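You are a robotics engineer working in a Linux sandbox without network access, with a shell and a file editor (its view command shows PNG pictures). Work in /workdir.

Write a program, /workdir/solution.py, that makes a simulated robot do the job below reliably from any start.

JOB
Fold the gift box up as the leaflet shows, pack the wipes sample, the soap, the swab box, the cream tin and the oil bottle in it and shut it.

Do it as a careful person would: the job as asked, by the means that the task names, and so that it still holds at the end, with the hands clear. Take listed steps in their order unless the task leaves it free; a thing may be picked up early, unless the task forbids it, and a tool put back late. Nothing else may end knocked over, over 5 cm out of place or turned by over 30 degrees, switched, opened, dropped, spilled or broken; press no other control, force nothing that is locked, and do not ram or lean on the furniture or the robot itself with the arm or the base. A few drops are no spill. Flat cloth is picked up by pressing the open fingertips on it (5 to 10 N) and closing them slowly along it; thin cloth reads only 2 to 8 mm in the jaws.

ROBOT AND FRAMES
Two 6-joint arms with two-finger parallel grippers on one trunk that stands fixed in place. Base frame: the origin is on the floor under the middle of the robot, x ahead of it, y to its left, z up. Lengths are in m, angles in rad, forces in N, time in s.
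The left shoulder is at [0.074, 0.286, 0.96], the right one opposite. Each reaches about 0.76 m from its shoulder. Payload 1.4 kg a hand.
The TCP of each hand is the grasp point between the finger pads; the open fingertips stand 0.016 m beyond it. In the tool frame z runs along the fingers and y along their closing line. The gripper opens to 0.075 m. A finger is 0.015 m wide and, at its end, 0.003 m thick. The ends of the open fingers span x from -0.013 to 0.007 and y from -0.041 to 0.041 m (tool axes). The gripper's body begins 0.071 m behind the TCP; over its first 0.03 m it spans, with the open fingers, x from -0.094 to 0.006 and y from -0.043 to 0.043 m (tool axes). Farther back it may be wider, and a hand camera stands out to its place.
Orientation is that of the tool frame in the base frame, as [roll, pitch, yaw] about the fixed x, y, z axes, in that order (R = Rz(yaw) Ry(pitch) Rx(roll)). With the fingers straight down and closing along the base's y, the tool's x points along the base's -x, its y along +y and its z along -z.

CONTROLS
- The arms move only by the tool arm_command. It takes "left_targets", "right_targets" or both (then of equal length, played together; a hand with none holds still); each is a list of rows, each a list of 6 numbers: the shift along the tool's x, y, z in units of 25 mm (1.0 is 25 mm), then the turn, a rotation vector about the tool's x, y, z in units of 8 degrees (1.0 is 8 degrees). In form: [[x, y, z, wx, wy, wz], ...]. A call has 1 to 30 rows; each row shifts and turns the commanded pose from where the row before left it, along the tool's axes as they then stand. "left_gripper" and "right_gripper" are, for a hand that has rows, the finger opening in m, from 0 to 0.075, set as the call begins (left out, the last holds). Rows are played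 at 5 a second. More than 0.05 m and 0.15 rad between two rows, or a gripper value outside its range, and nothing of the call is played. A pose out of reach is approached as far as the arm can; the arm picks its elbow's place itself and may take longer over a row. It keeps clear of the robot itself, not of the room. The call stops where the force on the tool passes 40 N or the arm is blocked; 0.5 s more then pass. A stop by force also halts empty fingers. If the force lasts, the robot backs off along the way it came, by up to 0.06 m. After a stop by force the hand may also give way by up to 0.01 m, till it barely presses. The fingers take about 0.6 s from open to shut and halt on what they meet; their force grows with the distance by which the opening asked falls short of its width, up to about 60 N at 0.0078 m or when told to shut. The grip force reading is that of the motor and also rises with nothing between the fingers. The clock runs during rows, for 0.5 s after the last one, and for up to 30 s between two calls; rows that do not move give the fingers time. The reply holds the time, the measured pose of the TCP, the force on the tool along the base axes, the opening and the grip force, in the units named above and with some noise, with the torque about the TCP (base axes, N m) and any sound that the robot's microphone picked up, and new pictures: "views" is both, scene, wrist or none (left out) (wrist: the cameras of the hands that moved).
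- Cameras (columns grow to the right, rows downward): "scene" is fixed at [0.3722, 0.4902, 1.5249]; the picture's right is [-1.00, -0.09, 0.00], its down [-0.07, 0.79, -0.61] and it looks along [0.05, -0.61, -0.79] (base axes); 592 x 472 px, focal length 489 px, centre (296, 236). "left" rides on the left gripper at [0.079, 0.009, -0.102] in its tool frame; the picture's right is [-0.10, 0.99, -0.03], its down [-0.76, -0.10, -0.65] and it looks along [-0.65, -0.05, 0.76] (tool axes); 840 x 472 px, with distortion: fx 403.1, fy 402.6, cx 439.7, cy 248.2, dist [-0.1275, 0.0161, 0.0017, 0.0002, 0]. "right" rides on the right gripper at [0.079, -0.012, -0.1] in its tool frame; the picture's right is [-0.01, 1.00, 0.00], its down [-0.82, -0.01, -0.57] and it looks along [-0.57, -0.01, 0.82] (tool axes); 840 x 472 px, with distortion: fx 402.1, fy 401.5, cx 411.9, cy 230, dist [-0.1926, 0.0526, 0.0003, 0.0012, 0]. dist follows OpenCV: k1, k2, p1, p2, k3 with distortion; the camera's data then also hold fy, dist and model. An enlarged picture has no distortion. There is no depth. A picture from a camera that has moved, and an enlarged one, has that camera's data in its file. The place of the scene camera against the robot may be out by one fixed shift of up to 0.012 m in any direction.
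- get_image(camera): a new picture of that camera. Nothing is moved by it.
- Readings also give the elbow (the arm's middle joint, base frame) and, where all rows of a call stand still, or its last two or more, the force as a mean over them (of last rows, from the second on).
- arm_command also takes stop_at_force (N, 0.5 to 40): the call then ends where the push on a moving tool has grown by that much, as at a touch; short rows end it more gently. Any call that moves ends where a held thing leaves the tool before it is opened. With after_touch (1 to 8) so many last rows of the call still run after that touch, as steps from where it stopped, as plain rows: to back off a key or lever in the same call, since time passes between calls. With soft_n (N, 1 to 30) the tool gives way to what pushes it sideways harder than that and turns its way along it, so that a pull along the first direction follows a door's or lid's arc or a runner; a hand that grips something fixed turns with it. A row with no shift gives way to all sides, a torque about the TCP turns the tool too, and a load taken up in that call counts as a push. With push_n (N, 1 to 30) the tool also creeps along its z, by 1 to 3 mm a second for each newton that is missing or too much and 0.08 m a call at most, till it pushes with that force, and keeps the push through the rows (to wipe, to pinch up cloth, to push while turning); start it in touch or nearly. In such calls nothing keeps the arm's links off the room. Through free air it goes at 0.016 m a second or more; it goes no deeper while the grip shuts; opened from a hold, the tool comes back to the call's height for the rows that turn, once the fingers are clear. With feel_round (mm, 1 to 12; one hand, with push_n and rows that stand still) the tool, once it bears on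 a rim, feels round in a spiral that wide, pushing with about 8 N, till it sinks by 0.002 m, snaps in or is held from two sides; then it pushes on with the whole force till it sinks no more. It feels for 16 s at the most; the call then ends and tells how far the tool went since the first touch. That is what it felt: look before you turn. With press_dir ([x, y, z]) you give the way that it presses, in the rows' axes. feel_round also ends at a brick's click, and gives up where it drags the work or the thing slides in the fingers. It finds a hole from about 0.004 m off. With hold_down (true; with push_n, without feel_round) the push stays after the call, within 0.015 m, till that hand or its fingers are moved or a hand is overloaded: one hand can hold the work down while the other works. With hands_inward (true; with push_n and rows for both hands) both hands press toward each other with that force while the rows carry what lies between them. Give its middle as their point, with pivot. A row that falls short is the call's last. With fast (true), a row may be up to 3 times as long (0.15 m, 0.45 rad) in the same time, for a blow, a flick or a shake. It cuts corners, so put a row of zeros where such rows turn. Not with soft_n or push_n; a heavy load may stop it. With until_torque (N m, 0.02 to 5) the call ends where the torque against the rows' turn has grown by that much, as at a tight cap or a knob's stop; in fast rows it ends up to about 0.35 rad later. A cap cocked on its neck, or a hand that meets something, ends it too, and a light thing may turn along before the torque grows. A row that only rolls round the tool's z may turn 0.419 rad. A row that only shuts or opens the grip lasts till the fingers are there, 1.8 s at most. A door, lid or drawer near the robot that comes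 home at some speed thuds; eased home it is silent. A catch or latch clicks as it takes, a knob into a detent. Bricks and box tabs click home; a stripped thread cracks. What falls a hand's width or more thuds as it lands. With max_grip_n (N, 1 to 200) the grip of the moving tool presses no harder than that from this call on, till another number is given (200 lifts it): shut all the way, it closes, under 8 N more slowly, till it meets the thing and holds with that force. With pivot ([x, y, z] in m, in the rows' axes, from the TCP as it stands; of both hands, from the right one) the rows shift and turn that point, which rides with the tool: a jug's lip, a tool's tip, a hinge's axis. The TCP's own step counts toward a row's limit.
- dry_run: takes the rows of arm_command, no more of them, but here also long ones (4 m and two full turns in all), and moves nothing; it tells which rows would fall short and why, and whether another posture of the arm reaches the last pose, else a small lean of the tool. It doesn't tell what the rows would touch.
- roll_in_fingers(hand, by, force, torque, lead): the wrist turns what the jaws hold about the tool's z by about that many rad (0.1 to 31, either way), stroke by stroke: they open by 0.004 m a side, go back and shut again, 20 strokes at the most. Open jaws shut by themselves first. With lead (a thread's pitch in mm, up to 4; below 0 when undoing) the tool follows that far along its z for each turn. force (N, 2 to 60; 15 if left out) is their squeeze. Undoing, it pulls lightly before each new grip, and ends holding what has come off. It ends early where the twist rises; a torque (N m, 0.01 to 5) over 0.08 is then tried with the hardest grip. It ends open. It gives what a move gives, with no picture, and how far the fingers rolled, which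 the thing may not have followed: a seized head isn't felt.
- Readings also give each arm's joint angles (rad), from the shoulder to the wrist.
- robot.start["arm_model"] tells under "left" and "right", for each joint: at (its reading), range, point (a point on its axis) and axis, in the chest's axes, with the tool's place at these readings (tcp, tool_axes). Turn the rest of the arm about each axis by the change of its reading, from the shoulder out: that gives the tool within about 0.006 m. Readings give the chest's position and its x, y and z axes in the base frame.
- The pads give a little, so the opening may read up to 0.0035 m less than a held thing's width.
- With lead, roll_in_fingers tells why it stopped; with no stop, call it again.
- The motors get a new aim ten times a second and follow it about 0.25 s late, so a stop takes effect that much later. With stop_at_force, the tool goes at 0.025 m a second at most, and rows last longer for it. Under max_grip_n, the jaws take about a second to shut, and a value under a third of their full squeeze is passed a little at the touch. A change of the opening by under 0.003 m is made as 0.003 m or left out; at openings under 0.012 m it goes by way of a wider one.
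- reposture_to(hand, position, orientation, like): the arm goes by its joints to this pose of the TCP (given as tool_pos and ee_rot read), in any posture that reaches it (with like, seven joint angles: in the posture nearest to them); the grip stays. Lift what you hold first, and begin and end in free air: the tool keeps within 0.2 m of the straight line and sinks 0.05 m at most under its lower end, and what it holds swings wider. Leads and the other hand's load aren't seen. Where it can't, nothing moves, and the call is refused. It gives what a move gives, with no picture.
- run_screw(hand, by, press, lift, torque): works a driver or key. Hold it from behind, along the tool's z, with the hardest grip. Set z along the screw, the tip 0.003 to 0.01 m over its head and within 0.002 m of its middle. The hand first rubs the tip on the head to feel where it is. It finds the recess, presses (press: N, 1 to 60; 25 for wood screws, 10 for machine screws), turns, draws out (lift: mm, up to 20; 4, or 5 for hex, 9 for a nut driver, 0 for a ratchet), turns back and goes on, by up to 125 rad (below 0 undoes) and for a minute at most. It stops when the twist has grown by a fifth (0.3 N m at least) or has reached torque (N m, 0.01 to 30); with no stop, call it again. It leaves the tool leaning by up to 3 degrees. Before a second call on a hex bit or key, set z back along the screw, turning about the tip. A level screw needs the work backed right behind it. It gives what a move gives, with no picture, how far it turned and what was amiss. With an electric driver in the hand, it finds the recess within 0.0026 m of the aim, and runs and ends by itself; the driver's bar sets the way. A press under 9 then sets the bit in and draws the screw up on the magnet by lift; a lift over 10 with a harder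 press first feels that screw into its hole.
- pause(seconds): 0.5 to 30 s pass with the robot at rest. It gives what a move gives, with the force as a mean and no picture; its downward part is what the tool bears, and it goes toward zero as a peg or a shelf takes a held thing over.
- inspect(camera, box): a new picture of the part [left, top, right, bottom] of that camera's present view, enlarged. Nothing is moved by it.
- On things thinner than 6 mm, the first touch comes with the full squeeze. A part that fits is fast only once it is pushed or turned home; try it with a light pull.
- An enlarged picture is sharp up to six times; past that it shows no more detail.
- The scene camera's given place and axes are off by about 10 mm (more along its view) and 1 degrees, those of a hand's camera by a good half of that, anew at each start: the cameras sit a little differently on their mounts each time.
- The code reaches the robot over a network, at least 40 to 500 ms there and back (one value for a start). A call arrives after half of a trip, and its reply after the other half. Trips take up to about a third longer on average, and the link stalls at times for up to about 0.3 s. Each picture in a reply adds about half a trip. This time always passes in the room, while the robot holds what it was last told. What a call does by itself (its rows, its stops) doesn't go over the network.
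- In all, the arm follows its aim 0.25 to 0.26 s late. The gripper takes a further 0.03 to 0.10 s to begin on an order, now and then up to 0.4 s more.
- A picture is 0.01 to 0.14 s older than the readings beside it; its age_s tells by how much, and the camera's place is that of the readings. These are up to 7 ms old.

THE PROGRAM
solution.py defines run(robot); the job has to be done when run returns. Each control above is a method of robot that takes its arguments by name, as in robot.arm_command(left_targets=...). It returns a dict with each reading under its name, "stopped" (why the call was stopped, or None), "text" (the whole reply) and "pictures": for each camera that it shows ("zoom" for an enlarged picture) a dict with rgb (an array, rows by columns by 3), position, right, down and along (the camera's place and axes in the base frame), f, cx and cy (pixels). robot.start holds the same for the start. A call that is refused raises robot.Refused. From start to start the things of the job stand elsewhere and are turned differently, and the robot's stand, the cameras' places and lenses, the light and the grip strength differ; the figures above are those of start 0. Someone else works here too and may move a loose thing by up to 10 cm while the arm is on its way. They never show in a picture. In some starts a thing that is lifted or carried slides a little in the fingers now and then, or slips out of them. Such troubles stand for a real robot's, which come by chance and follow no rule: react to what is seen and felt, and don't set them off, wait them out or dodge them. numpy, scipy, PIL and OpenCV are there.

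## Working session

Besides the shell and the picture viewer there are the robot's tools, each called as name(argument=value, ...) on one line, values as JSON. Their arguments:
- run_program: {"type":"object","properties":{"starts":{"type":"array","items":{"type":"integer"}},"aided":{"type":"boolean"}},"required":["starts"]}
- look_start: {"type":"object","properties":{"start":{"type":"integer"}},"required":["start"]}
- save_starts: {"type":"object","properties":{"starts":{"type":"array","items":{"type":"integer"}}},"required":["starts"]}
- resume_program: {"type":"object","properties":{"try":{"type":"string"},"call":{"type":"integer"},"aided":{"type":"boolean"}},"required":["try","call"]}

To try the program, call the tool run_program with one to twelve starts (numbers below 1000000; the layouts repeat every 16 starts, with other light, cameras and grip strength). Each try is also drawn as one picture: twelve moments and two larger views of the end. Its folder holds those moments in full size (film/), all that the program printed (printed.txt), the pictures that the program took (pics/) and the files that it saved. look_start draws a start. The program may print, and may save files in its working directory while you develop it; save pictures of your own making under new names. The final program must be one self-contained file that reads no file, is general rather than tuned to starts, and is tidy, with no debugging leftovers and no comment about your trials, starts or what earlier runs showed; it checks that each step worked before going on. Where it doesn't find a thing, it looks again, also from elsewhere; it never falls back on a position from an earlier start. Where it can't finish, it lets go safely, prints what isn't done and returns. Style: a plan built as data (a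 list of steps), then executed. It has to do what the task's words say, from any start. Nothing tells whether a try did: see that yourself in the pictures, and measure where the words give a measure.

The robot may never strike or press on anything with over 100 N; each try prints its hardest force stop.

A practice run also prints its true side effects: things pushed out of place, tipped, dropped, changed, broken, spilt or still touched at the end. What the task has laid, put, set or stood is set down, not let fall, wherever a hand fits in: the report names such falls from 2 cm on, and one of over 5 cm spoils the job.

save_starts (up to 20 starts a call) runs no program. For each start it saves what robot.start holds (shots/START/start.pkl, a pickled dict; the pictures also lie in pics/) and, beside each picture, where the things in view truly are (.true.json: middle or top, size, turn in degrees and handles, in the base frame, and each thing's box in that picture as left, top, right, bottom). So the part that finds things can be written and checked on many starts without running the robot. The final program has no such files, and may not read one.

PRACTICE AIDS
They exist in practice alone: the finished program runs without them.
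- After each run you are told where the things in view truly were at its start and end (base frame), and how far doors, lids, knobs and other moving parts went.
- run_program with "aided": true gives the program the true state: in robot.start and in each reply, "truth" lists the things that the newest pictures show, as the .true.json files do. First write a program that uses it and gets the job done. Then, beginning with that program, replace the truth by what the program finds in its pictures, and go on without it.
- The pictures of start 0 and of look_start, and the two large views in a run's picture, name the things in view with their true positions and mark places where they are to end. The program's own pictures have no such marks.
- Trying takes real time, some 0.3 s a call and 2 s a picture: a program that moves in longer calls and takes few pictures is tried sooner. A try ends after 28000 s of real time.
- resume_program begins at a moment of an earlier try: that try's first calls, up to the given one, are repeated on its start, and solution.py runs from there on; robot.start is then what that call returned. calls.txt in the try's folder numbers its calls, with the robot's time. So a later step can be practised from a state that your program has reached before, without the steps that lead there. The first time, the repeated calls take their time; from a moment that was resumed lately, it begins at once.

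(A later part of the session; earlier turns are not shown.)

```bash
cd /workdir && cat src/a_geom.py src/b_arm.py src/c_box.py
```

```text
"""Folds the gift box, packs the five gifts into it and shuts it.

Lengths are in mm, angles in degrees, forces in N and moments in N mm. Poses are 4 x 4 matrices;
most functions also take stacks of them.
"""
import re
from contextlib import suppress
from dataclasses import dataclass
from functools import partial
from itertools import product

import cv2
import numpy as np
from scipy.optimize import least_squares
from scipy.sparse import csr_matrix
from scipy.sparse.csgraph import dijkstra
from scipy.spatial.transform import Rotation

HANDS = ('left', 'right')
SPINS = (0, 180)
OTHER = {'left': 'right', 'right': 'left'}


class Mishap(Exception):
    """A step went wrong, and may be tried again."""


# ---------------------------------------------------------------- poses

def at(x=0., y=0., z=0.):
    pose = np.tile(np.eye(4), np.broadcast(x, y, z).shape + (1, 1))
    pose[..., 0, 3], pose[..., 1, 3], pose[..., 2, 3] = x, y, z
    return pose


def cos(angle):
    return np.cos(np.radians(angle))


def sin(angle):
    return np.sin(np.radians(angle))


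def atan2(y, x):
    return np.degrees(np.arctan2(y, x))


def wrap(angle):
    return (angle + 180) % 360 - 180


def turn(axis, angle):
    i, j = (axis + 1) % 3, (axis + 2) % 3
    pose = np.tile(np.eye(4), np.shape(angle) + (1, 1))
    pose[..., i, i] = pose[..., j, j] = cos(angle)
    pose[..., j, i] = sin(angle)
    pose[..., i, j] = -pose[..., j, i]
    return pose


def rx(angle):
    return turn(0, angle)


def ry(angle):
    return turn(1, angle)


def rz(angle):
    return turn(2, angle)


def inv(pose):
    return np.linalg.inv(pose)


def norm(vectors):
    return np.linalg.norm(vectors, axis=-1)


def carry(pose, points):
    """The points (n x 3) as the pose places them."""
    return np.asarray(points, float) @ np.swapaxes(pose[..., :3, :3], -1, -2) + pose[..., None, :3, 3]


def from_vector(vector):
    """The pose given by a shift and a rotation vector."""
    pose = at(*vector[:3])
    pose[:3, :3] = cv2.Rodrigues(np.radians(vector[3:]))[0]
    return pose


def to_vector(pose):
    return np.concatenate([pose[..., :3, 3], Rotation.from_matrix(pose[..., :3, :3]).as_rotvec(degrees=True)], -1)


def blend(start, end, share):
    return start @ from_vector(to_vector(inv(start) @ end) * share)
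# ---------------------------------------------------------------- arms
# The hand's frame has its origin between the fingertips, z up the fingers, x along their closing
# line and y toward the camera.

TOOL_TO_HAND = at(z=16) @ rx(180) @ rz(-90)
WRIST_TO_HAND = at(166.3, 0, -44) @ ry(90) @ TOOL_TO_HAND
LINKS = [(at(), 2), (at(20), 1), (at(z=264), 1), (at(245, 0, 60), 1), (at(74), 2), (at(), 0)]
SHOULDER = {'left': at(60, 300, 960), 'right': at(60, -300, 960)}
JOINT_RANGE = np.array([[-148, -88, -68, -88, -88, -118], [148, 118, 85, 88, 88, 118]])
JOINT_STIFFNESS = np.radians([70e3, 70e3, 65e3, 12e3, 10.5e3, 10e3])
HAND_BALLS = np.array([[0, 0, 6], [0, -20, 41], [0, -44, 81], [0, -44, 116], [0, -44, 156], [0, 85, 124], [0, 40, 124]])
BALL_RADII = np.array([14, 27, 50, 47, 35, 20, 15, 40] + [40, 42, 42, 42] + [45, 45, 45, 55])
OF_HAND, OF_FOREARM, OF_UPPER_ARM = slice(0, 8), slice(8, 12), slice(12, 16)
TRUNK = np.array([160, 440, 852])


def arm_frames(hand, joints):
    """The frame after each joint, then that of the hand."""
    frames = [SHOULDER[hand]]
    for i, (link, axis) in enumerate(LINKS):
        frames.append(frames[-1] @ link @ turn(axis, joints[..., i]))
    return frames[1:] + [frames[-1] @ WRIST_TO_HAND]


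def hand_pose(hand, joints):
    return arm_frames(hand, joints)[-1]


def joints_for(hand, pose):
    """Inverse kinematics. For a pose out of reach the elbow is given past its stretched angle."""
    wrist = inv(SHOULDER[hand]) @ pose @ inv(WRIST_TO_HAND)
    swing = atan2(wrist[..., 1, 3], wrist[..., 0, 3])
    wrist = rz(-swing) @ wrist
    pitch = wrap(atan2(-wrist[..., 2, 0], wrist[..., 0, 0]) - 90) + 90
    yaw = np.degrees(np.arcsin(np.clip(wrist[..., 1, 0], -1, 1)))
    roll = atan2(-wrist[..., 1, 2], wrist[..., 1, 1])
    out, up = wrist[..., 0, 3] - 20 - 74 * cos(pitch), wrist[..., 2, 3] + 74 * sin(pitch)
    forearm = np.hypot(245, 60)
    stretch = (out ** 2 + up ** 2 - 264 ** 2 - forearm ** 2) / (2 * 264 * forearm)
    bend = np.degrees(np.arccos(np.clip(stretch, -1, 1))) - 100 * np.maximum(stretch - 1, 0)
    shoulder = atan2(out, up) - atan2(forearm * sin(bend), 264 + forearm * cos(bend))
    elbow = bend - atan2(245, 60)
    return np.stack([swing, shoulder, elbow, pitch - shoulder - elbow, yaw, roll], -1)


def joint_room(joints):
    """Degrees left to the nearest joint stop, or to a nearly stretched elbow."""
    to_stop = np.minimum(joints - JOINT_RANGE[0], JOINT_RANGE[1] - joints).min(-1)
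    return np.minimum(to_stop, (joints[..., 2] + 62) / 2)


def strained(hand, joints, force, moment):
    """The aims at which the soft joints, standing at these angles, exert this load at the fingertips."""
    frames = arm_frames(hand, joints)
    torques = [(frame[..., :3, axis] * (moment + np.cross(frames[-1][..., :3, 3] - frame[..., :3, 3], force))).sum(-1)
               for frame, (_, axis) in zip(frames, LINKS)]
    return joints + np.stack(torques, -1) / JOINT_STIFFNESS


def arm_balls(hand, joints):
    """Middles of the balls that enclose the hand, the forearm and the upper arm."""
    frames = arm_frames(hand, joints)
    forearm = carry(frames[2], [[245 * share, 0, 60 * min(1, 4 * share)] for share in (1, .75, .5, .25)])
    upper_arm = carry(frames[1], [[0, 0, z] for z in (264, 176, 88, 0)])
    return np.concatenate([carry(frames[-1], HAND_BALLS), frames[4][..., None, :3, 3], forearm, upper_arm], -2)


def arms_apart(balls, others, own=slice(None), theirs=slice(None)):
    gaps = norm(balls[..., own, None, :] - others[..., None, theirs, :]) - BALL_RADII[own, None] - BALL_RADII[theirs]
    return gaps.min((-1, -2))


def trunk_room(balls):
    """The least gap between the hand and the trunk, the mast behind the shoulders or its own arm."""
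    hand = balls[..., OF_HAND, :]
    beyond = np.stack([hand[..., 0], np.abs(hand[..., 1]), hand[..., 2]], -1) - TRUNK
    to_trunk = norm(np.maximum(beyond, 0)) + np.minimum(beyond.max(-1), 0)
    gaps = np.minimum(to_trunk, hand[..., 0] - 10) - BALL_RADII[OF_HAND]
    return np.minimum(gaps.min(-1), arms_apart(balls, balls, OF_HAND, OF_UPPER_ARM))


class Arm:
    """Tells how an arm truly stands for a reading, and what to command for a true pose."""

    ERROR_SPREAD = np.array([1, 1, 1, 3, 3, 1] + [6, 6, 6, .4, .4, .4] + [5, 5, 5, .7, .7, .7])

    def __init__(self, hand):
        self.hand = hand
        self.errors = np.zeros(18)

    def mount(self):
        return SHOULDER[self.hand] @ from_vector(self.errors[6:12]) @ inv(SHOULDER[self.hand])

    def true_pose(self, read):
        return self.mount() @ hand_pose(self.hand, joints_for(self.hand, read) + self.errors[:6])

    def true_camera(self, read, camera):
        return self.true_pose(read) @ inv(read) @ camera @ from_vector(self.errors[12:])

    def joints(self, pose):
        return joints_for(self.hand, inv(self.mount()) @ pose) - self.errors[:6]

    def command(self, pose, force, moment):
        """The pose to command so that the soft arm comes to this pose, exerting this load."""
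        joints = strained(self.hand, self.joints(pose), force, moment)
        return hand_pose(self.hand, np.clip(joints, *(JOINT_RANGE * .995)))


def read_pose(reply, hand):
    tool = at(*np.multiply(reply[hand + '_tool_pos'], 1000))
    tool[:3, :3] = Rotation.from_euler('xyz', reply[hand + '_ee_rot']).as_matrix()
    return tool @ TOOL_TO_HAND


class Driver:
    """Sends paths to the robot and keeps track of what it was last told."""

    def __init__(self, robot):
        self.robot = robot
        self.reply = robot.start
        self.commanded = {hand: self.read(hand) for hand in HANDS}
        self.adrift = set()
        self.clicks = 0

    def read(self, hand):
        return read_pose(self.reply, hand)

    def opening(self, hand):
        return self.reply[hand + '_opening'] * 1000

    def joints(self, hand):
        return joints_for(hand, self.commanded[hand])

    def rows_through(self, hand, poses, stride=40, swing=8):
        """The path through the poses, cut into rows of at most that shift and turn."""
        rows, last = [], self.commanded[hand]
        for pose in poses:
            step = to_vector(inv(last) @ pose)
            count = int(max(norm(step[:3]) / stride, norm(step[3:]) / swing)) + 1
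            rows += [blend(last, pose, (i + 1) / count) for i in range(count)]
            last = pose
        return rows

    def play(self, hand, rows, opening=None, squeeze=200, loosely=False):
        """Plays the rows of a hand; without an opening its grip stays. `loosely`, its work may slip out of the fingers."""
        grip = {} if opening is None else {hand + '_gripper': min(opening, 75) / 1000, 'max_grip_n': squeeze}
        while rows:
            poses = np.array([self.commanded[hand], *rows[:30]])
            tools = poses @ inv(TOOL_TO_HAND)
            targets = (to_vector(inv(tools[:-1]) @ tools[1:]) / [25, 25, 25, 8, 8, 8]).tolist()
            try:
                self.reply = self.robot.arm_command(**{hand + '_targets': targets}, **grip)
            except self.robot.Refused as refusal:
                raise Mishap(f'a move was refused ({refusal})') from None
            self.clicks += str(self.reply.get('heard')).count('click')
            self.commanded[hand], other = poses[-1], self.commanded[OTHER[hand]]
            why = self.reply['stopped'] or ''.join(key for key in self.reply if 'out of reach' in key)
            if not why:
                rows, grip = rows[30:], {}
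                continue
            for stopped in HANDS if self.reply['stopped'] else [hand]:
                self.commanded[stopped] = self.read(stopped)
                self.adrift.add(stopped)
            slip = re.search(r'row (\d+).*left the tool', why)
            if not (slip and loosely):
                raise Mishap(f'a move ended early ({why})')
            self.play(OTHER[hand], self.rows_through(OTHER[hand], [other], 15))
            rows = self.rows_through(hand, rows[max(int(slip[1]), 1) - 1:], 20)

    def anchor(self, hand):
        """After a stop the commanded pose is known only roughly; in free air this makes it exact again."""
        if hand in self.adrift:
            tool = self.commanded[hand] @ inv(TOOL_TO_HAND)
            with suppress(self.robot.Refused):
                self.reply = self.robot.reposture_to(
                    hand=hand, position=(tool[:3, 3] / 1000).tolist(), like=self.reply[hand + '_joint angles'],
                    orientation=Rotation.from_matrix(tool[:3, :3]).as_euler('xyz').tolist())
                self.adrift.remove(hand)

    def wait(self, seconds):
        self.reply = self.robot.pause(seconds=seconds)
# ---------------------------------------------------------------- the box
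# The box's frame lies on the table under the middle of its floor, with x to the box's right and y
# toward the lid. A panel's outline is given as it lies in the flat blank.

HALF_BOARD = 1.5


@dataclass
class Panel:
    parent: str
    hinge: tuple
    heading: float
    outline: np.ndarray


def mirrored(half):
    return np.array(half + [(-x, y) for x, y in reversed(half)], float)


def make_panels():
    panels = {
        'floor': Panel(None, (0, 0), 0, mirrored([(121.5, -64), (121.5, 64)])),
        'front wall': Panel('floor', (0, -64), -90, mirrored([(123, -109.1), (123, -64)])),
        'wall top': Panel('front wall', (0, -109.1), -90, mirrored([(118.5, -115.9), (118.8, -109.1)])),
        'inner wall': Panel('wall top', (0, -115.9), -90, mirrored([(115.9, -157.6), (118.5, -115.9)])),
        'back wall': Panel('floor', (0, 64), 90, mirrored([(121.6, 64), (121.6, 109.2)])),
        'lid': Panel('back wall', (0, 109.2), 90, mirrored([(117.8, 109.2), (117.8, 227.2)])),
        'flap': Panel('lid', (0, 227.2), 90, mirrored([(112.4, 227.2), (100.7, 263.2)])),
    }
    for side, sign in (('left', -1), ('right', 1)):
        for name, parent, (x, y), heading, outline in (
                ('side', 'floor', (121.5, 0), 90 - 90 * sign,
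                 [(121.5, -60.7), (166.6, -60.7), (166.6, 60.7), (121.5, 60.7)]),
                ('front ear', side + ' side', (144.8, -60.7), -90,
                 [(124.9, -60.7), (124.9, -118.3), (154.7, -118.3), (164.7, -98.3), (164.7, -60.7)]),
                ('back ear', side + ' side', (144.8, 60.7), 90,
                 [(124.9, 60.7), (164.8, 60.7), (164.8, 92.4), (155.2, 112.3), (124.9, 112.3)]),
                ('wing', 'lid', (117, 181), 90 - 90 * sign,
                 [(117.8, 114.9), (124.9, 116.5), (132.1, 121.4), (142.7, 133.7), (154.1, 156), (154.1, 205.8),
                  (117.8, 220.2)])):
            panels[f'{side} {name}'] = Panel(parent, (sign * x, y), heading, (np.array(outline) * [sign, 1])[::sign])
    return panels


PANELS = make_panels()
FLAT = {name: 0. for name in PANELS if name != 'floor'}
BLANK = mirrored([
    (49.5, -157.6), (51.4, -160.4), (82.8, -160.4), (84.4, -157.6), (115.9, -157.6), (118.5, -118.3), (154.7, -118.3),
    (164.7, -98.3), (164.7, -60.7), (166.6, -60.7), (166.6, 60.7), (164.8, 60.7), (164.8, 92.4), (155.2, 112.3),
    (118, 112.3), (117.8, 114.9), (124.9, 116.5), (132.1, 121.4), (142.7, 133.7), (154.1, 156), (154.1, 205.8),
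    (117.8, 220.2), (117.8, 227.2), (112.4, 227.2), (100.7, 263.2)])
FLAT_CREASE = {name: at(*panel.hinge) @ rz(panel.heading) for name, panel in PANELS.items()}
FROM_CREASE = {name: inv(pose) for name, pose in FLAT_CREASE.items()}


def panel_frames(angles):
    """For each panel, the pose that takes its flat outline to the middle of the folded board."""
    frames = {'floor': at(z=HALF_BOARD)}
    for name in FLAT:
        frames[name] = frames[PANELS[name].parent] @ FLAT_CREASE[name] @ ry(-angles[name]) @ FROM_CREASE[name]
    return frames


def crease(name, angles=FLAT):
    """The frame on the middle of a panel's crease: x out along its parent, z to the inside.

    The panel folds by ry(-angle), and a hand leans outward by ry(lean).
    """
    return panel_frames(angles)[PANELS[name].parent] @ FLAT_CREASE[name]


def along_edges(outline, spacing, margin):
    """Points on an outline, and its outward normals there."""
    points, normals = [], []
    for start, end in zip(outline, np.roll(outline, -1, 0)):
        length = norm(end - start)
        if length > 2.5 * margin:
            dx, dy = (end - start) / length
            for run in np.linspace(margin, length - margin, int(length / spacing) + 2):
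                points.append([start[0] + dx * run, start[1] + dy * run, 0])
                normals.append([dy, -dx, 0])
    return np.array(points), np.array(normals)


def within(outline, points, margin=0):
    """Which of the points lie inside a convex outline."""
    edges = np.roll(outline, -1, 0) - outline
    normals = np.c_[edges[:, 1], -edges[:, 0]] / norm(edges)[:, None]
    return (points[..., :2] @ normals.T <= (outline * normals).sum(1) + margin).all(-1)


def spread_over(outline, spacing):
    grid = np.array(list(product(range(-170, 170, spacing), range(-160, 270, spacing), [0])))
    return np.r_[along_edges(outline, spacing, .1)[0], grid[within(outline, grid, -4)]]


PANEL_POINTS = {name: spread_over(panel.outline, 14) for name, panel in PANELS.items()}


def box_points(angles, names=PANELS):
    frames = panel_frames(angles)
    return np.concatenate([carry(frames[name], PANEL_POINTS[name]) for name in names])


def hangs_on(name, root):
    return name is not None and (name == root or hangs_on(PANELS[name].parent, root))


@dataclass
class Gift:
    size: tuple
    slot: tuple

    @property
    def corners(self):
        return np.array([[-1, -1, 0], [1, -1, 0], [1, 1, 0], [-1, 1, 0]]) * self.size / 2

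    def gap(self, points):
        """How far these points, given in its own frame, are from it."""
        return norm(np.maximum(np.abs(points) - np.multiply(self.size, [.5, .5, 1]), 0))


GIFTS = {
    'wipes sample': Gift((72, 52, 22), (-76, 4, 90)),
    'soap': Gift((60, 40, 20), (-8, -20, 0)),
    'swab box': Gift((70, 34, 18), (-5, 32, 0)),
    'cream tin': Gift((48, 48, 18), (74, 27, 90)),
    'oil bottle': Gift((76, 34, 18), (68, -23, 0)),
}
```

```bash
cd /workdir && cat src/f_ops.py
```

```text
# ---------------------------------------------------------------- knacks
# A knack is a list of moves in the box's frame. `spin` (0 or 180) tells which way round the hand is.

@dataclass
class Key:
    """A pose of the hand and the load that it exerts; the force acts at `point`, else between the fingertips."""
    pose: np.ndarray
    force: tuple = (0, 0, 0)
    moment: tuple = (0, 0, 0)
    point: tuple = None

    def placed(self, frame):
        lever = np.zeros(3) if self.point is None else self.point - self.pose[:3, 3]
        return Key(frame @ self.pose, frame[:3, :3] @ self.force, frame[:3, :3] @ (self.moment + np.cross(lever, self.force)))


@dataclass
class Move:
    hand: str
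    frame: np.ndarray
    keys: list
    opening: float = None
    squeeze: float = 200
    stride: float = 20
    swing: float = 5.7
    wait: float = 0
    holds: tuple = None
    loosely: bool = False
    arrive: bool = False

    def __post_init__(self):
        self.keys = [key.placed(self.frame) for key in self.keys]


def down(force):
    return 0, 0, -force


def inward(moment):
    """The moment that folds a panel, in the frame of its crease."""
    return 0, -moment, 0


def ramp(value, full):
    return float(np.clip(value / full, 0, 1))


def arrive(hand, frame, pose, opening):
    return Move(hand, frame, [Key(pose)], opening, arrive=True)


def reach_in(hand, pose, opening, start=52):
    """Moves that bring the hand to a pose along its fingers, slowly at the end."""
    return [arrive(hand, pose, at(z=start), opening), Move(hand, pose, [Key(at(z=z)) for z in (38, 28, 20, 13, 7, 3, 0)])]


def along_crease(name, x, y):
    """Where along a panel's crease this point of the flat blank lies."""
    return carry(FROM_CREASE[name], [[x, y, 0]])[0, 1]


def breadth(name, angles=FLAT):
    """How far a panel reaches from its crease, with all that is in line with it."""
    names = [name]
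    for other in FLAT:
        if PANELS[other].parent in names and angles[other] < 25:
            names.append(other)
    return max(carry(FROM_CREASE[name], PANEL_POINTS[other])[:, 0].max() for other in names)


def resistance(bend):
    """The share of its greatest moment with which a crease resists."""
    return np.interp(bend, [0, 15, 45, 90], [0, 1, .85, .6])


def nip_ear(angles, ear, hand, spin):
    """Bends a flat ear up: one fingertip stands behind its crease, the other finger rolls its edge up."""
    behind, press, top = 11, 21, 34
    span = behind + breadth(ear)
    frame = crease(ear, angles) @ at(y=along_crease(ear, np.sign(PANELS[ear].hinge[0]) * (148 if 'back' in ear else 142), 0))
    stand = (-behind, 0, HALF_BOARD)

    def key(lean, opening, rise=0, force=0, moment=0):
        pose = at(z=rise) @ at(*stand) @ ry(lean) @ at(opening / 2 + 1) @ rz(spin)
        return Key(pose, (-.27 * force, 0, -force), inward(moment), stand)

    landing = ((13, 0), (6, 0), (2.5, 0), (0, 2), (0, 6), (0, 11), (0, 16), (0, press))
    return [
        arrive(hand, frame, key(3, span + 5, 35).pose, span + 5),
        Move(hand, frame, [key(3.6, span + 5, *step) for step in landing]),
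        Move(hand, frame, [key(3.6, span - 2, 0, press)] * 6, opening=0, squeeze=16),
        Move(hand, frame, [key(-lean, span - 2, 0, press, 120 * ramp(lean, 15)) for lean in (8, 16, 24, top)], swing=1.2, holds=(45, 72)),
        Move(hand, frame, [key(-top, span - 2, *step) for step in (*landing[::-1], (45, 0))], opening=75)]


def lever_side(angles, ear, hand, spin, top):
    """Starts a side wall's fold, holding its raised ear by the edges."""
    side = PANELS[ear].parent
    frame = crease(side) @ at(y=along_crease(side, 0, np.sign(PANELS[ear].hinge[1]) * (35 + breadth(ear))))

    def key(angle, load=0, out=0):
        return Key(at(z=5 * load) @ ry(-angle) @ at(23.3, 0, 2.5 + out) @ rz(spin), down(.5 * load), inward(220 * load))

    rest = .4 * top
    return [
        *reach_in(hand, frame @ key(0, 0, -1.5).pose, 56),
        Move(hand, frame, [key(0)] * 5, opening=0, squeeze=22, holds=(33, 44)),
        Move(hand, frame, [key(angle, ramp(angle + 4, 20)) for angle in np.linspace(0, top, 13)], swing=3, wait=4),
        Move(hand, frame, [key(top + (rest - top) * ease, 1 - ease) for ease in np.linspace(.2, 1, 5)]),
        Move(hand, frame, [key(rest)] * 3 + [key(rest, 0, 50)], opening=54)]


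def clamp_over(angles, name, hand, spin, lean, tilt, goal, moment, press, wait, depth=10, squeeze=55):
    """Straddles a half-raised panel, shuts the fingers on its faces and leans it inward."""
    frame = crease(name, angles)
    raised = atan2(frame[2, 0], frame[2, 2])
    frame, start = frame @ ry(raised), angles[name] + raised
    lean = min(lean, 90 - start)
    outer = breadth(name) * cos(lean + start) + 9
    depth = max(depth, ((outer + 3) * sin(lean) + 1.5 - frame[2, 3]) / cos(lean) + abs(tilt) / 9)
    grip = breadth(name) * (1 - sin(lean + start)) + depth
    inner = depth * cos(lean + start) / sin(lean + start) - 11
    astride = ry(lean) @ at((outer + inner) / 2, 0, depth) @ rz(spin) @ rx(-tilt)

    def key(angle, share=1, out=0):
        load = share * resistance(angle - start)
        return Key(ry(-angle) @ at(grip + out) @ ry(90) @ rz(spin) @ rx(-tilt), down(press * load), inward(moment * load), (0, 0, 0))

    return [
        *reach_in(hand, frame @ astride, outer - inner, breadth(name) + 15),
        Move(hand, frame, [key(90 - lean)] * 4, opening=0, squeeze=squeeze, stride=4, holds=(.8, 9)),
        Move(hand, frame, [key(angle) for angle in np.linspace(90 - lean, goal, 12)], wait=wait, loosely=True),
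        Move(hand, frame, [key(goal - 30 * ease, 1 - ease) for ease in (.25, .5, .75, 1)], loosely=True),
        Move(hand, frame, [key(goal - 30, 0)] * 2 + [key(goal - 30, 0, 60)], opening=25)]


def leaning(heading, lean, spin):
    """The hand's turn when it leans toward this heading."""
    return rz(heading) @ ry(lean) @ rz(spin)


def hold_down(hand, x, y, stance, press=15):
    """Moves that press the card on the table with shut fingers, and moves that end this."""
    frame = at(x, y, 2 * HALF_BOARD)
    keys = [Key(at(z=rise) @ stance, down(force)) for rise, force in
            ((17, 0), (7, 0), (2, 0), (0, 3), (0, 8), (0, (8 + press) / 2), (0, press))]
    above = stance @ at(z=75)
    return [arrive(hand, frame, above, 0), Move(hand, frame, keys)], [Move(hand, frame, keys[-3::-2] + [Key(above)])]


def ear_grip(angles, ear, spin, angle, spare):
    """The pose, in the frame of its crease, of a hand that holds an ear from above, `spare` farther out than need be."""
    upright = rx(-90 * np.sign(crease(ear, angles)[2, 1])) @ rz(90 + spin)
    reach, depth = (24, 7) if upright[0, 1] < 0 else (35, 4)
    return ry(-angle) @ at(reach + spare) @ upright @ at(z=spare / 2 - depth)


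def twist_ear(angles, ear, hand, spin, goal=158, wait=16, press=0):
    """Takes the ear of a standing side by its faces, from above, and turns it inward."""
    frame, start = crease(ear, angles), angles[ear]

    def key(angle, load=0, rise=0):
        pose = ear_grip(angles, ear, spin, angle, 10) @ at(z=rise)
        return Key(pose, -frame[2, :3] * press * load, inward(130 * load), (0, 0, 0))

    back = max(start, .62 * goal) if goal > start else goal + 15
    return [
        *reach_in(hand, frame @ key(start).pose, 26),
        Move(hand, frame, [key(start)] * 3, opening=0, squeeze=40, holds=(.8, 6)),
        Move(hand, frame, [key(angle, ramp(angle - start, 20)) for angle in np.linspace(start, goal, 20)], swing=8.3, wait=wait),
        Move(hand, frame, [key(goal + (back - goal) * ease, 1 - ease) for ease in np.linspace(.125, 1, 8)], swing=8.3),
        Move(hand, frame, [key(back)] * 2 + [key(back, 0, 55)], opening=22)]


def tip_box(angles, ear, hand, spin, top, wait=4):
    """Starts the fold of the front or back wall: holding an ear, it tips the box over that wall's crease."""
    hinge = crease('front wall' if 'front' in ear else 'back wall')
    grip = inv(hinge) @ crease(ear, angles) @ ear_grip(angles, ear, spin, angles[ear], 0)
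    square = {**angles, PANELS[ear].parent: 85}
    held = inv(hinge) @ crease(ear, square) @ ear_grip(square, ear, spin, 85, 0)

    def key(angle, load):
        return Key(ry(angle) @ blend(grip, held, ramp(angle, 30)), down(9 * load), inward(-330 * load), (0, held[1, 3], 0))

    return [
        *reach_in(hand, hinge @ grip, 26),
        Move(hand, hinge, [Key(grip)] * 3, opening=0, holds=(.8, 6)),
        Move(hand, hinge, [key(angle, ramp(angle + 4, 20)) for angle in np.linspace(0, top, 13)], swing=4, wait=wait),
        Move(hand, hinge, [key(top * (1 - ease), max(0, 1 - 2 * ease)) for ease in np.linspace(.1, 1, 10)], swing=4),
        Move(hand, hinge, [Key(grip)] * 2 + [Key(grip @ at(z=55))], opening=22)]


SHUT_FINGERS = np.array([(side * np.interp(z, FINGER_HEIGHTS, FINGER_THICKNESS), 6 - share * finger_width(z), z)
                         for z in range(0, 70, 2) for side in (-1, 1) for share in np.linspace(0, 1, 7)])


def push_on(angles, name, reach, along, stance, moment):
    """The key at which the shut fingers fold a panel by its outer face, their tips that far from its crease."""
    face = crease(name, angles) @ ry(-angles[name])
    cloud = SHUT_FINGERS @ (face[:3, :3].T @ stance[:3, :3]).T + [reach, along, 0]
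    cloud = cloud[(cloud[:, 0] > 0) & (cloud[:, 0] < breadth(name, angles))]
    touch = cloud[cloud[:, 2].argmax()]
    tip, point = carry(face, [[reach, along, -HALF_BOARD - touch[2]], [*touch[:2], -HALF_BOARD]])
    return Key(at(*tip) @ stance, face[:3, 2] * moment / max(touch[0], .8 * reach), point=point)


def push_over(angles, name, hand, spin, veer, goal, reach, moment, wait):
    """Gets shut fingers under a panel and folds it over, while its parent is pressed on the table."""
    flat = {**angles, 'back wall': 0, 'lid': 0}
    heading = PANELS[name].heading + veer

    def key(angle, share):
        return push_on({**flat, name: angle}, name, reach, along_crease(name, 0, 192), leaning(heading, 45, spin),
                       moment * share * resistance(angle - angles[name]))

    keys = [key(angle, 1) for angle in np.linspace(min(max(angles[name] - 8, 3), 60), goal, 24)]
    keys = [key for key in keys if key.pose[2, 3] > 3]
    entry = at(*rz(heading)[:3, 0] * 55) @ keys[0].pose
    back = [key(goal * (1 - .5 * ease), max(0, 1 - 1.3 * ease)) for ease in (.2, .4, .6, .8, 1)]
    return [
        arrive(hand, at(), at(z=60) @ entry, 0),
        Move(hand, at(), [Key(at(z=6) @ entry), Key(at(z=2) @ keys[0].pose)]),
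        Move(hand, at(), keys[:7]), Move(hand, at(), keys[7:14]), Move(hand, at(), keys[14:], wait=wait),
        Move(hand, at(), back + [Key(at(*crease(name)[:2, 0] * out, rise) @ back[-1].pose) for out, rise in ((15, 0), (50, 40))])]


def seat_tabs(hand, spin, tilt, press=30):
    """Presses on the top of the front wall till the tabs click home."""
    def key(rise, force=0, inside=6):
        return Key(at(-inside, 0, 48 + rise) @ rz(spin) @ rx(-tilt), down(force))

    frame = crease('front wall')
    return [
        arrive(hand, frame, key(16).pose, 5),
        Move(hand, frame, [key(16), key(8), key(3), key(0), key(0, 3), key(0, press)], stride=10, wait=2),
        Move(hand, frame, [key(0, 3), key(20), key(45, 0, -30)])]


def tuck_front(hand, spin, tilt):
    """Rolls the front wall up and over the ears, pinches the inner wall to it and strokes the tabs into their slots."""
    def key(inside, height, opening=10, lean=0, push=0, press=0):
        tip = (-inside, 0, height)
        return Key(at(*tip) @ ry(lean) @ at(opening / 2) @ rz(spin) @ rx(-tilt), (-push, 0, -press), point=tip)

    move = partial(Move, hand, crease('front wall'), stride=8, loosely=True)
    raising = [key(22 - out, 64, 46, 46, 3 * ramp(35 - out, 35), 2 * ramp(35 - out, 35)) for out in (55, 45, 35, 25, 15, 7, 0)]
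    low, high = key(8, 4), key(8, 24)
    return [
        arrive(hand, crease('front wall'), key(-70, 90, 46, 46).pose, 46),
        move([key(-55, 58, 46, 46)], stride=20),
        move(raising + [key(28, 58, 46, 36, 2, 4), key(30, 49, 46, 30, 1, 12)]),
        move([key(26, 58, 46, 36, 0, 2), key(8, 72, 46, 44), key(25, 67, 46, 44, 3, 2)], stride=12),
        move([key(32, 59, 46, 36, 2, 4), key(35, 50, 46, 26, 1, 7)], swing=4),
        move([key(34, 42, 46, 20, 0, 11), key(31, 35, 46, 16, 0, 13), key(27, 28, 46, 13, 0, 15)], stride=4),
        move([key(24, 22, 29, 12, 0, 11)] * 4, 26, 50),
        move([key(18, 17, 19, 7, 0, 8)] * 4, 14, 50, holds=(7, 29)),
        move([key(26, 12, 28, 4, 0, 7)] * 2 + [key(26, 4, 28, 2, 0, 6)] * 3, 28),
        move([key(16, 4, 18, 1, 0, 2)] * 2 + [low] * 4, 0, wait=1.5, holds=(6, 12)),
        move([low] * 2 + [high] * 2, 13),
        move([high] * 5, 0, 20),
        move([key(8, 24, press=12), key(8, 14, press=25)], wait=2),
        move([key(8, 14, press=12), key(8, 14)], stride=20),
        move([key(8, 14)] * 2 + [key(8, 62)], 18, stride=20),
        *seat_tabs(hand, spin, tilt, 22)]


def slide_box(angles, wall, hand, spin, way):
    """Takes a standing wall from above and slides the box through the poses of the way."""
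    grip = crease(wall) @ ry(-max(angles[wall], 88)) @ at(20, 0, 3.4 * (wall == 'front wall')) @ ry(90) @ rz(spin)
    return [
        *reach_in(hand, grip, 30),
        Move(hand, grip, [Key(at())] * 3, opening=0, squeeze=25, holds=(.8, 14)),
        Move(hand, at(), [Key(pose @ grip) for pose in [*way, way[-1]]], stride=16, swing=4),
        Move(hand, way[-1] @ grip, [Key(at())] * 2 + [Key(at(z=55))], opening=30)]


def drag_blank(hand, y, spin, way):
    """Presses the open fingertips on the flat blank and drags it through the poses of the way."""
    stand = at(0, y, 2 * HALF_BOARD) @ rz(spin)
    pull = 3 * way[-1][:3, 3] / max(norm(way[-1][:3, 3]), 1) + down(6)
    return [
        *reach_in(hand, stand, 75),
        Move(hand, at(), [Key(stand, down(3)), Key(stand, down(6))] + [Key(pose @ stand, pull) for pose in [*way, way[-1]]], stride=12),
        Move(hand, way[-1] @ stand, [Key(at(), down(3)), Key(at()), Key(at(z=55))])]


def take(gift, hand, spin, tilt):
    grasp, width = at(z=5 + abs(tilt) / 9) @ rz(90 + spin) @ rx(-tilt), gift.size[1]
    return [
        *reach_in(hand, grasp, width + 22),
        Move(hand, at(), [Key(grasp)] * 5, opening=0, squeeze=8, holds=(width - 8, width + 5)),
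        Move(hand, at(), [Key(at(z=65) @ grasp)], holds=(width - 8, width + 5))]


def put(gift, hand, spin, tilt, frame=at()):
    grasp, width = at(z=5 + abs(tilt) / 9) @ rz(90 + spin) @ rx(-tilt), gift.size[1]
    return [
        Move(hand, frame, [Key(at(z=65) @ grasp)], holds=(width - 8, width + 5), arrive=True),
        Move(hand, frame, [Key(at(z=z) @ grasp) for z in (30, 18, 9, 4, 1)] + [Key(grasp, down(1.5))]),
        Move(hand, frame, [Key(grasp)] * 3 + [Key(at(z=70) @ grasp)], opening=width + 6)]
```

```bash
cd /workdir && cat src/g_job.py src/h_plan.py
```

```text
# ---------------------------------------------------------------- the worker

PARKED = {'left': np.array([60., 5, 5, 80, 0, 0]), 'right': np.array([-60., 5, 5, 80, 0, 0])}
LADEN_HAND = np.r_[hand_points(75), [[0, -38, 0], [0, 0, 0], [0, 38, 0]]]


class Worker:
    """Knows where things are, and moves the arms among them."""

    def __init__(self, robot):
        self.driver = Driver(robot)
        self.arms = {hand: Arm(hand) for hand in HANDS}
        self.chance = np.random.default_rng(0)
        self.lenses = {hand: View(robot.start['pictures'][hand], hand, self.driver.read(hand)) for hand in HANDS}
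        self.scene_fix = np.eye(4)
        self.scene_place = View(robot.start['pictures']['scene']).given[:3, 3]
        self.table = 740.
        self.place = None
        self.angles = dict(FLAT)
        self.loose = {}
        self.fixed = empty_map()
        self.support = empty_map()

    @property
    def box(self):
        return self.on_table(self.place)

    def on_table(self, places):
        return at(places[..., 0], places[..., 1], self.table) @ rz(places[..., 2])

    def gift_heights(self, but=None):
        heights = empty_map()
        for name, place in self.loose.items():
            if name != but:
                stamp(heights, carry(self.on_table(place), GIFTS[name].corners), GIFTS[name].size[2])
        return heights

    def relief(self, but=None):
        heights = np.maximum(self.fixed, self.gift_heights(but))
        if self.place is not None:
            points = carry(self.box, box_points(self.angles))
            raised = empty_map()
            np.maximum.at(raised, cells_of(points), points[:, 2] - self.table)
            heights = np.maximum(heights, cv2.morphologyEx(raised, cv2.MORPH_CLOSE, np.ones((5, 5))))
        return Relief(self.table, heights)

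    def picture(self, camera):
        reply = self.driver.robot.get_image(camera=camera)
        if camera == 'scene':
            return self.corrected(View(reply['pictures'][camera]))
        read = read_pose(reply, camera) if camera + '_tool_pos' in reply else self.driver.read(camera)
        return self.corrected(View(reply['pictures'][camera], camera, read))

    def corrected(self, view):
        view.pose = self.arms[view.hand].true_camera(view.read, view.given) if view.hand else self.scene_fix @ view.given
        return view

    def room_for(self, hand, joints, other_joints, relief):
        """The least gap between the arm and the room, the trunk or the other arm."""
        arm, balls = self.arms[hand], arm_balls(hand, joints)
        hull = carry(arm.mount() @ hand_pose(hand, joints + arm.errors[:6]), LADEN_HAND)
        return np.min([relief.gap(hull).min(-1) - 8, hull[..., 2].min(-1) - self.table,
                       relief.gap(balls[..., OF_FOREARM, :]).min(-1) - 45, trunk_room(balls),
                       arms_apart(balls, arm_balls(OTHER[hand], other_joints)) - 10], 0)

    def route(self, hand, goal):
        """Joint angles along a free way to the goal."""
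        start, other, relief = self.driver.joints(hand), self.driver.joints(OTHER[hand]), self.relief()
        wanted = min(30, self.room_for(hand, np.array([start, goal]), other, relief).min() - 1)
        shares = np.linspace(0, 1, 13)[1:, None]
        for count, spread in ((1, 0), (60, 12), (200, 30)):
            vias = (start + goal) / 2 + self.chance.normal(0, spread, (count, 1, 6))
            vias = vias[(joint_room(vias[:, 0]) > 2) | (count == 1)]
            ways = np.concatenate([start + (vias - start) * shares, vias + (goal - vias) * shares], 1)
            lack = np.maximum(wanted - self.room_for(hand, ways, other, relief).min(1), 0)
            if lack.min() == 0:
                break
        return ways[np.argmin(100 * lack + norm(np.diff(ways, axis=1)).sum(1))]

    def rows_along(self, hand, way):
        """Rows that follow the joint angles in strides as long as allowed."""
        way = np.r_[[self.driver.joints(hand)], way]
        fine = np.array([np.interp(np.linspace(0, 1, 241), np.linspace(0, 1, len(way)), joint) for joint in way.T]).T
        poses = hand_pose(hand, fine)
        steps = to_vector(inv(poses[:-1]) @ poses[1:])
        effort = np.r_[0, np.maximum(norm(steps[:, :3]) / 36, norm(steps[:, 3:]) / 7).cumsum()]
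        marks = np.linspace(0, effort[-1], int(effort[-1]) + 2)[1:-1]
        return self.driver.rows_through(hand, [*poses[np.searchsorted(effort, marks)], poses[-1]], 46, 8.5)

    def travel(self, hand, goal, opening=75, settle=0):
        rows = self.rows_along(hand, self.route(hand, goal))
        self.driver.play(hand, rows + rows[-1:] * settle, opening)
        self.driver.anchor(hand)

    def take_watch(self, hand, points, by_camera=True):
        """Moves a hand to where its camera sees the points, if asked, and where it hides few from the scene camera."""
        outward = 1 if hand == 'left' else -1
        joints = self.chance.uniform([-80, -35, -35, 35, -45, -110], [80, 45, 45, 84, 45, 110], (2500, 6))
        joints = np.r_[joints, [PARKED[hand], self.driver.joints(hand)]]
        poses = hand_pose(hand, joints)
        aside = outward * (poses[:, 1, 3] - points[:, 1].mean())
        keep = (poses[:, 2, 3] > self.table + 150) & (aside > (-60 if by_camera else 150))
        keep[keep] = self.room_for(hand, joints[keep], self.driver.joints(OTHER[hand]), self.relief()) > 30
        keep[-2] = True
        joints, poses, aside = joints[keep], poses[keep], aside[keep]
        cost = shadowed(self.scene_place, points, arm_balls(hand, joints)).mean(1)
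        cost += np.abs(joints - self.driver.joints(hand)).max(1) / 500 - np.minimum(aside, 250) / 2000
        if by_camera:
            cost += norm(poses[:, :3, 3] - points.mean(0)) / 700 - 1.5 * in_sight(self.lenses[hand], poses, points).mean(1)
        if cost.argmin() < len(cost) - 1 or not keep[-1] or self.driver.opening(hand) < 72:
            self.travel(hand, joints[cost.argmin()], settle=2)

    def spot_blank(self):
        """Finds the blank roughly, by the scene camera or else by looking round with the hands."""
        self.fixed = np.where(MAP_XY[..., 0] < 480, 150, TALLEST).astype(np.float32)
        area = np.array(list(product(range(200, 600, 90), range(-100, 500, 90), [self.table])))
        for hand in HANDS:
            self.take_watch(hand, area, by_camera=False)
        finds = [find_blank(self.picture('scene'), self.table)]
        for hand, y in (('left', 300), ('left', 100), ('right', 0)):
            if max(share for _, share in finds) > .6:
                break
            self.take_watch(hand, area[np.abs(area[:, 1] - y) < 200])
            finds.append(find_blank(self.picture(hand), self.table))
        self.place, share = max(finds, key=lambda find: find[1])
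        if share < .3:
            raise Mishap('the flat box is not to be seen')

    def blank_cells(self):
        return stamp(empty_map(), carry(self.box, np.pad(BLANK, ((0, 0), (0, 1)))), 1)

    def sight_blank(self, hand, count, heights, share):
        """Takes pictures of the blank from postures that differ as much as they can."""
        self.travel(OTHER[hand], PARKED[OTHER[hand]])
        low, high = [-350, -300, heights[0], -180, 0, -180], [350, 400, heights[1], 180, 50, 180]
        x, y, z, way, lean, roll = self.chance.uniform(low, high, (40000, 6)).T
        poses = self.box @ at(x, y, z) @ rz(way) @ ry(lean) @ rz(roll)
        poses = poses[joint_room(self.arms[hand].joints(poses)) > 4]
        poses = poses[self.room_for(hand, self.arms[hand].joints(poses), PARKED[OTHER[hand]], self.relief()) > 30]
        shown = in_sight(self.lenses[hand], poses, carry(self.box, along_edges(BLANK, 30, 4)[0])).mean(1)
        merit = np.minimum(shown, share) - norm(poses[:, :2, 3] - self.place[:2]) / 3000
        joints = self.arms[hand].joints(poses[np.argsort(-merit)[:max(20, len(poses) // 8)]])
        taken = [joints_for(hand, view.read) for view, _, _ in self.sightings if view.hand == hand]
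        chosen = []
        for _ in range(min(count, len(joints))):
            apart = norm((joints[:, None] - np.array(taken + chosen or [joints.mean(0)])) * [1, 1, 1, 1.5, 2, .7]).min(1)
            chosen.append(joints[apart.argmax() if taken or chosen else apart.argmin()])
        while chosen:
            self.travel(hand, chosen.pop(np.abs(np.array(chosen) - self.driver.joints(hand)).max(1).argmin()), settle=2)
            self.note_blank(self.picture(hand))

    def note_blank(self, view):
        self.views.append(view)
        found = camera_on_blank(view, inv(self.box) @ view.pose)
        if found:
            self.sightings.append((view, *found))
            self.place, self.table = calibrate(self.arms, self.sightings, self.place, self.table)

    def map_room(self):
        self.support, self.fixed = map_room([self.corrected(view) for view in self.views], self.table, self.blank_cells())

    def survey(self):
        self.spot_blank()
        self.fixed[self.blank_cells() > 0] = 0
        self.sightings, self.views = [], []
        for hand in HANDS:
            self.sight_blank(hand, 5, (120, 300), .65)
            outward = 1 if hand == 'left' else -1
            for y in (250, 380):
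                area = np.array(list(product(range(-150, 250, 70), outward * np.arange(y - 120, y + 121, 60), [0])))
                self.take_watch(hand, area + carry(self.box, [[0, 50, 0]]))
                self.views.append(self.picture(hand))
        self.map_room()
        for hand in reversed(HANDS):
            self.sight_blank(hand, 5, (45, 130), .45)
        self.map_room()

    def do(self, move, frame):
        hand, arm, keys = move.hand, self.arms[move.hand], [key.placed(frame) for key in move.keys]
        if move.arrive:
            self.travel(hand, arm.joints(keys[0].pose), move.opening)
        else:
            poses = [arm.command(key.pose, key.force, key.moment) for key in keys]
            rows = self.driver.rows_through(hand, poses, move.stride, move.swing)
            self.driver.play(hand, rows, move.opening, move.squeeze, move.loosely)
        if move.wait:
            self.driver.wait(move.wait)
        if move.holds and not move.holds[0] < self.driver.opening(move.hand) < move.holds[1]:
            raise Mishap('the fingers do not hold what they should')

    def perform(self, moves, frame):
        """Makes the moves, after taking the other arm out of the way of the first hand."""
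        hand = moves[0].hand
        poses = frame @ np.array([key.pose for move in moves if move.hand == hand for key in move.keys])
        other = arm_balls(OTHER[hand], self.driver.joints(OTHER[hand]))
        if arms_apart(arm_balls(hand, self.arms[hand].joints(poses)), other).min() < 60 or (
                other[0, 2] < self.table + 190 and all(move.hand == hand for move in moves)):
            self.travel(OTHER[hand], PARKED[OTHER[hand]])
        for move in moves:
            self.do(move, frame)
# ---------------------------------------------------------------- finding a way

@dataclass
class Ways:
    """The ways to do a knack: moves from `work` and, if there are any, one of the `holds` by the other hand.

    The knack moves the panel `moved` with all that hangs on it; the panels in `rests` need the table under them.
    """
    work: list
    holds: list = ()
    moved: str = None
    rests: tuple = ()


def variants(knack, *choices):
    return [knack(*choice) for choice in product(*choices)]


def sampled(moves):
    """Keys that stand for the moves, and the hand's hull at each."""
    keys, hulls, opening = [], [], 75
    for move in moves:
        opening = np.mean(move.holds) if move.holds else opening if move.opening is None else move.opening
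        for key in move.keys:
            hull = carry(key.pose, hand_points(opening))
            if not keys or key is move.keys[-1] and np.any(key.force) or norm(hull - hulls[-1]).max() > (
                    12 if key is move.keys[-1] else 50):
                keys.append(key)
                hulls.append(hull)
    return keys, np.array(hulls)


HAND_BLOCKS = np.array([[[0, -44, 150], [43, 50, 63]], [[0, 55, 124], [18, 46, 17]], [[0, -32, 74], [30, 38, 13]]])


def clears_box(moves, points):
    """Whether the body of the hand stays off the table and off these points of the box."""
    keys, hulls = sampled(moves)
    local = carry(inv(np.array([key.pose for key in keys])), points)
    touched = (np.abs(local[:, :, None] - HAND_BLOCKS[:, 0]) < HAND_BLOCKS[:, 1] + 5).all(-1).any()
    return not touched and hulls[:, hand_points(0)[:, 2] > 60, 2].min() > 8


def cheapest_ways(usable, toll):
    """Costs of sliding the box from the first place of a grid to each, and the node before each on the way.

    `usable` tells for each grip at which places it works; the nodes of an added last layer are the box let go.
    """
    nodes = np.arange(usable.size + toll.size).reshape(-1, *toll.shape)
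    gripped, free = nodes[:-1][usable], np.broadcast_to(nodes[-1], usable.shape)[usable]
    links = [(free, gripped, np.full(len(free), 300.)), (gripped, free, np.ones(len(free)))]
    for step in product((-1, 0, 1), (-1, 0, 1), (-1, 0, 1) if toll.shape[2] > 1 else (0,)):
        both = usable & np.roll(usable, step, (1, 2, 3))
        links.append((np.roll(nodes[:-1], step, (1, 2, 3))[both], nodes[:-1][both],
                      np.broadcast_to(toll, both.shape)[both] + 20 * norm(step)))
    starts, ends, costs = (np.concatenate(column) for column in zip(*links))
    graph = csr_matrix((costs, (starts, ends)), (nodes.size, nodes.size))
    totals, before = dijkstra(graph, indices=usable.size, return_predecessors=True)
    return totals[usable.size:], before


class Planner(Worker):
    """Picks the way to do a knack, and first shifts the box or the gifts where there is no room for any."""

    def margins(self, moves, frames, relief):
        """For the moves made in each of the frames: the leeway, roughly in degrees, and the arm's balls."""
        hand, (keys, hulls) = moves[0].hand, sampled(moves)
        joints = self.arms[hand].joints(frames[:, None] @ np.array([key.pose for key in keys]))
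        margin, balls = joint_room(joints).min(1) - 3, np.zeros(joints.shape[:2] + (len(BALL_RADII), 3))
        live = margin > 0
        if live.any():
            turns = np.swapaxes(frames[live, :3, :3], 1, 2)
            aims = strained(hand, joints[live], [key.force for key in keys] @ turns, [key.moment for key in keys] @ turns)
            balls[live] = arm_balls(hand, joints[live])
            margin[live] = np.min([
                margin[live], joint_room(aims).min(1), trunk_room(balls[live]).min(1) / 2 - 5,
                relief.gap(carry(frames[live], hulls.reshape(-1, 3))).min(1) / 2 - 2,
                relief.gap(balls[live][:, :, OF_FOREARM]).min((1, 2)) / 2 - 25], 0)
        return margin, balls

    def best_ways(self, ways, frames, relief):
        """For each frame, the greatest leeway and the moves that have it."""
        still = box_points(self.angles, [name for name in PANELS if not hangs_on(name, ways.moved)])
        holds = [(hold, *self.margins(hold[0], frames, relief)) for hold in ways.holds if clears_box(hold[0], still)]
        found = [(np.full(len(frames), -1.), None)]
        for moves in filter(lambda moves: clears_box(moves, still), ways.work):
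            margin, balls = self.margins(moves, frames, relief)
            if not ways.holds:
                found.append((margin, moves))
            for (hold, let_go), its_margin, its_balls in holds:
                both = np.minimum(margin, its_margin)
                live = both > 0
                if hold[0].hand != moves[0].hand and live.any():
                    apart = np.c_[arms_apart(balls[live], its_balls[live, -1:]), arms_apart(balls[live, 1:2], its_balls[live])]
                    both[live] = np.minimum(both[live], apart.min(1))
                    found.append((both, moves[:2] + hold + moves[2:] + let_go))
        margins = np.array([margin for margin, _ in found])
        footing = self.support[cells_of(carry(frames, box_points(FLAT, ('floor', *ways.rests))))].min(1)
        return np.minimum(margins.max(0), footing / 2 + 6), [found[i][1] for i in margins.argmax(0)]

    def grips(self):
        """Knacks that take hold of the box and slide it along a way, and whether they can turn it."""
        walls = [name for name in ('left side', 'right side') if self.angles[name] > 60]
        if self.angles['inner wall'] > 80:
            walls.append('front wall')
        if walls:
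            return [partial(slide_box, self.angles, *choice) for choice in product(walls, HANDS, SPINS)], True
        return [partial(drag_blank, *choice) for choice in product(HANDS, (-40, 50, 150), (0, 90, 180, 270))], False

    def slide_for(self, ways, relief):
        """Moves that slide the box to or toward a place where one of the ways works, and its poses on the way."""
        grips, turning = self.grips()
        steps = [np.fft.fftfreq(count, 1 / count) * step for count, step in ((27, 20), (41, 20), (36 if turning else 1, 10))]
        places = self.place + np.stack(np.meshgrid(*steps, indexing='ij'), -1)
        free = (np.abs(places[..., :2] - [370, 140]) < [170, 310]).all(-1) | (norm(places - self.place) < 30)
        frames, points = self.on_table(places), box_points(self.angles)
        placed = carry(frames[free], points[::4])
        room = np.min([relief.gap(placed).min(1) - 15, np.where(points[::4, 2] > 70, placed[..., 0] - 205, 99).min(1),
                       self.support[cells_of(carry(frames[free], [points.mean(0), [0, 0, 0]]))].min(1) - 50], 0)
        toll = np.zeros(free.shape)
        toll[free] = 60 * (distance_to(self.gift_heights() > 0)[cells_of(placed)].min(1) < 15) - 5 * np.minimum(room, 0)
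        free[free] = room >= min(0, room[0] - 3)
        grips = [grip for grip in grips if clears_box(grip([at()]), points)]
        usable = np.zeros((len(grips), *free.shape), bool)
        for i, grip in enumerate(grips):
            usable[i][free] = self.margins(grip([at()]), frames[free], relief)[0] > 2
        costs, before = cheapest_ways(usable, toll)
        frames, order = frames.reshape(-1, 4, 4), np.argsort(costs)[1:np.isfinite(costs).sum()]
        node, best = None, np.inf
        for first in range(0, len(order), 250):
            some = order[first:first + 250]
            if costs[some[0]] > best:
                break
            margin = self.best_ways(ways, frames[some], relief)[0]
            rating = np.where(margin > 1.5, costs[some] + 50 * np.maximum(7 - margin, 0), np.inf)
            if rating.min() < best:
                node, best = usable.size + some[rating.argmin()], rating.min()
        if node is None:
            raise Mishap('there is no room for it')
        path = [node]
        while before[path[0]] != usable.size:
            path.insert(0, before[path[0]])
        leg = np.array(path[:np.argmax(np.array(path) >= usable.size)])
        way = frames[leg % free.size]
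        return grips[leg[0] // free.size](list(inv(self.box) @ way)), way

    def make_room(self, points):
        """Puts aside the gifts that lie near these points, and tells whether there were any."""
        near = [name for name, place in self.loose.items() if GIFTS[name].gap(carry(inv(self.on_table(place)), points)).min() < 9]
        for name in near:
            self.put_aside(name, points[points[:, 2] < self.table + 60])
        return bool(near)

    def takes(self, name):
        """The ways to take a gift, each with its leeway."""
        relief, frame = self.relief(but=name), self.on_table(self.loose[name])
        spins = range(0, 360, 30 if GIFTS[name].size[0] == GIFTS[name].size[1] else 180)
        grasps = product(HANDS, spins, (0, -12, 12, -24, 24))
        rated = [(self.margins(take(GIFTS[name], *grasp), frame[None], relief)[0][0], grasp) for grasp in grasps]
        return [grasp for margin, grasp in sorted(rated, key=lambda way: abs(way[1][2]) / 4 - min(way[0], 8)) if margin > 0]

    def put_aside(self, name, keep_off):
        gift, relief = GIFTS[name], self.relief(but=name)
        places = self.chance.uniform([200, -600, -180], [620, 600, 180], (6000, 3))
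        swept = empty_map()
        swept[cells_of(keep_off)] = 1
        places = places[(self.support[cells_of(places)] > 45) & (distance_to(swept > 0)[cells_of(places)] > 65)]
        frames = self.on_table(places)
        clear = relief.gap(carry(frames, np.r_[along_edges(gift.corners[:, :2], 20, 1)[0], [[0, 0, 0]]])).min(1)
        merit = norm(places[:, :2] - [370, 120]) - .5 * norm(places[:, :2] - self.loose[name][:2]) + 4 * np.minimum(clear, 30)
        for grasp in self.takes(name):
            good = (self.margins(put(gift, *grasp), frames, relief)[0] > 5) & (clear > 12)
            if good.any():
                place = places[good][merit[good].argmax()]
                self.perform(take(gift, *grasp), self.on_table(self.loose.pop(name)))
                self.perform(put(gift, *grasp), self.on_table(place))
                self.loose[name] = place
                return
        raise Mishap(f'the {name} is in the way and cannot be put aside')

    def prepare(self, make_ways):
        """The moves of a way that works, once all has been shifted for it."""
        for _ in range(12):
            ways, relief = make_ways(self.angles), Relief(self.table, self.fixed)
            (margin,), (moves,) = self.best_ways(ways, self.box[None], relief)
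            moves, way = (moves, self.box[None]) if margin > 0 else self.slide_for(ways, relief)
            swept = carry(self.box, sampled(moves)[1].reshape(-1, 3))
            if margin <= 0:
                swept = np.r_[swept, carry(way, box_points(self.angles)).reshape(-1, 3)]
            if not self.make_room(swept):
                if margin > 0:
                    return moves
                self.perform(moves, self.box)
                self.place = np.r_[way[-1, :2, 3], atan2(way[-1, 1, 0], way[-1, 0, 0])]
            self.look()
        raise Mishap('the box does not come to a good place')
```

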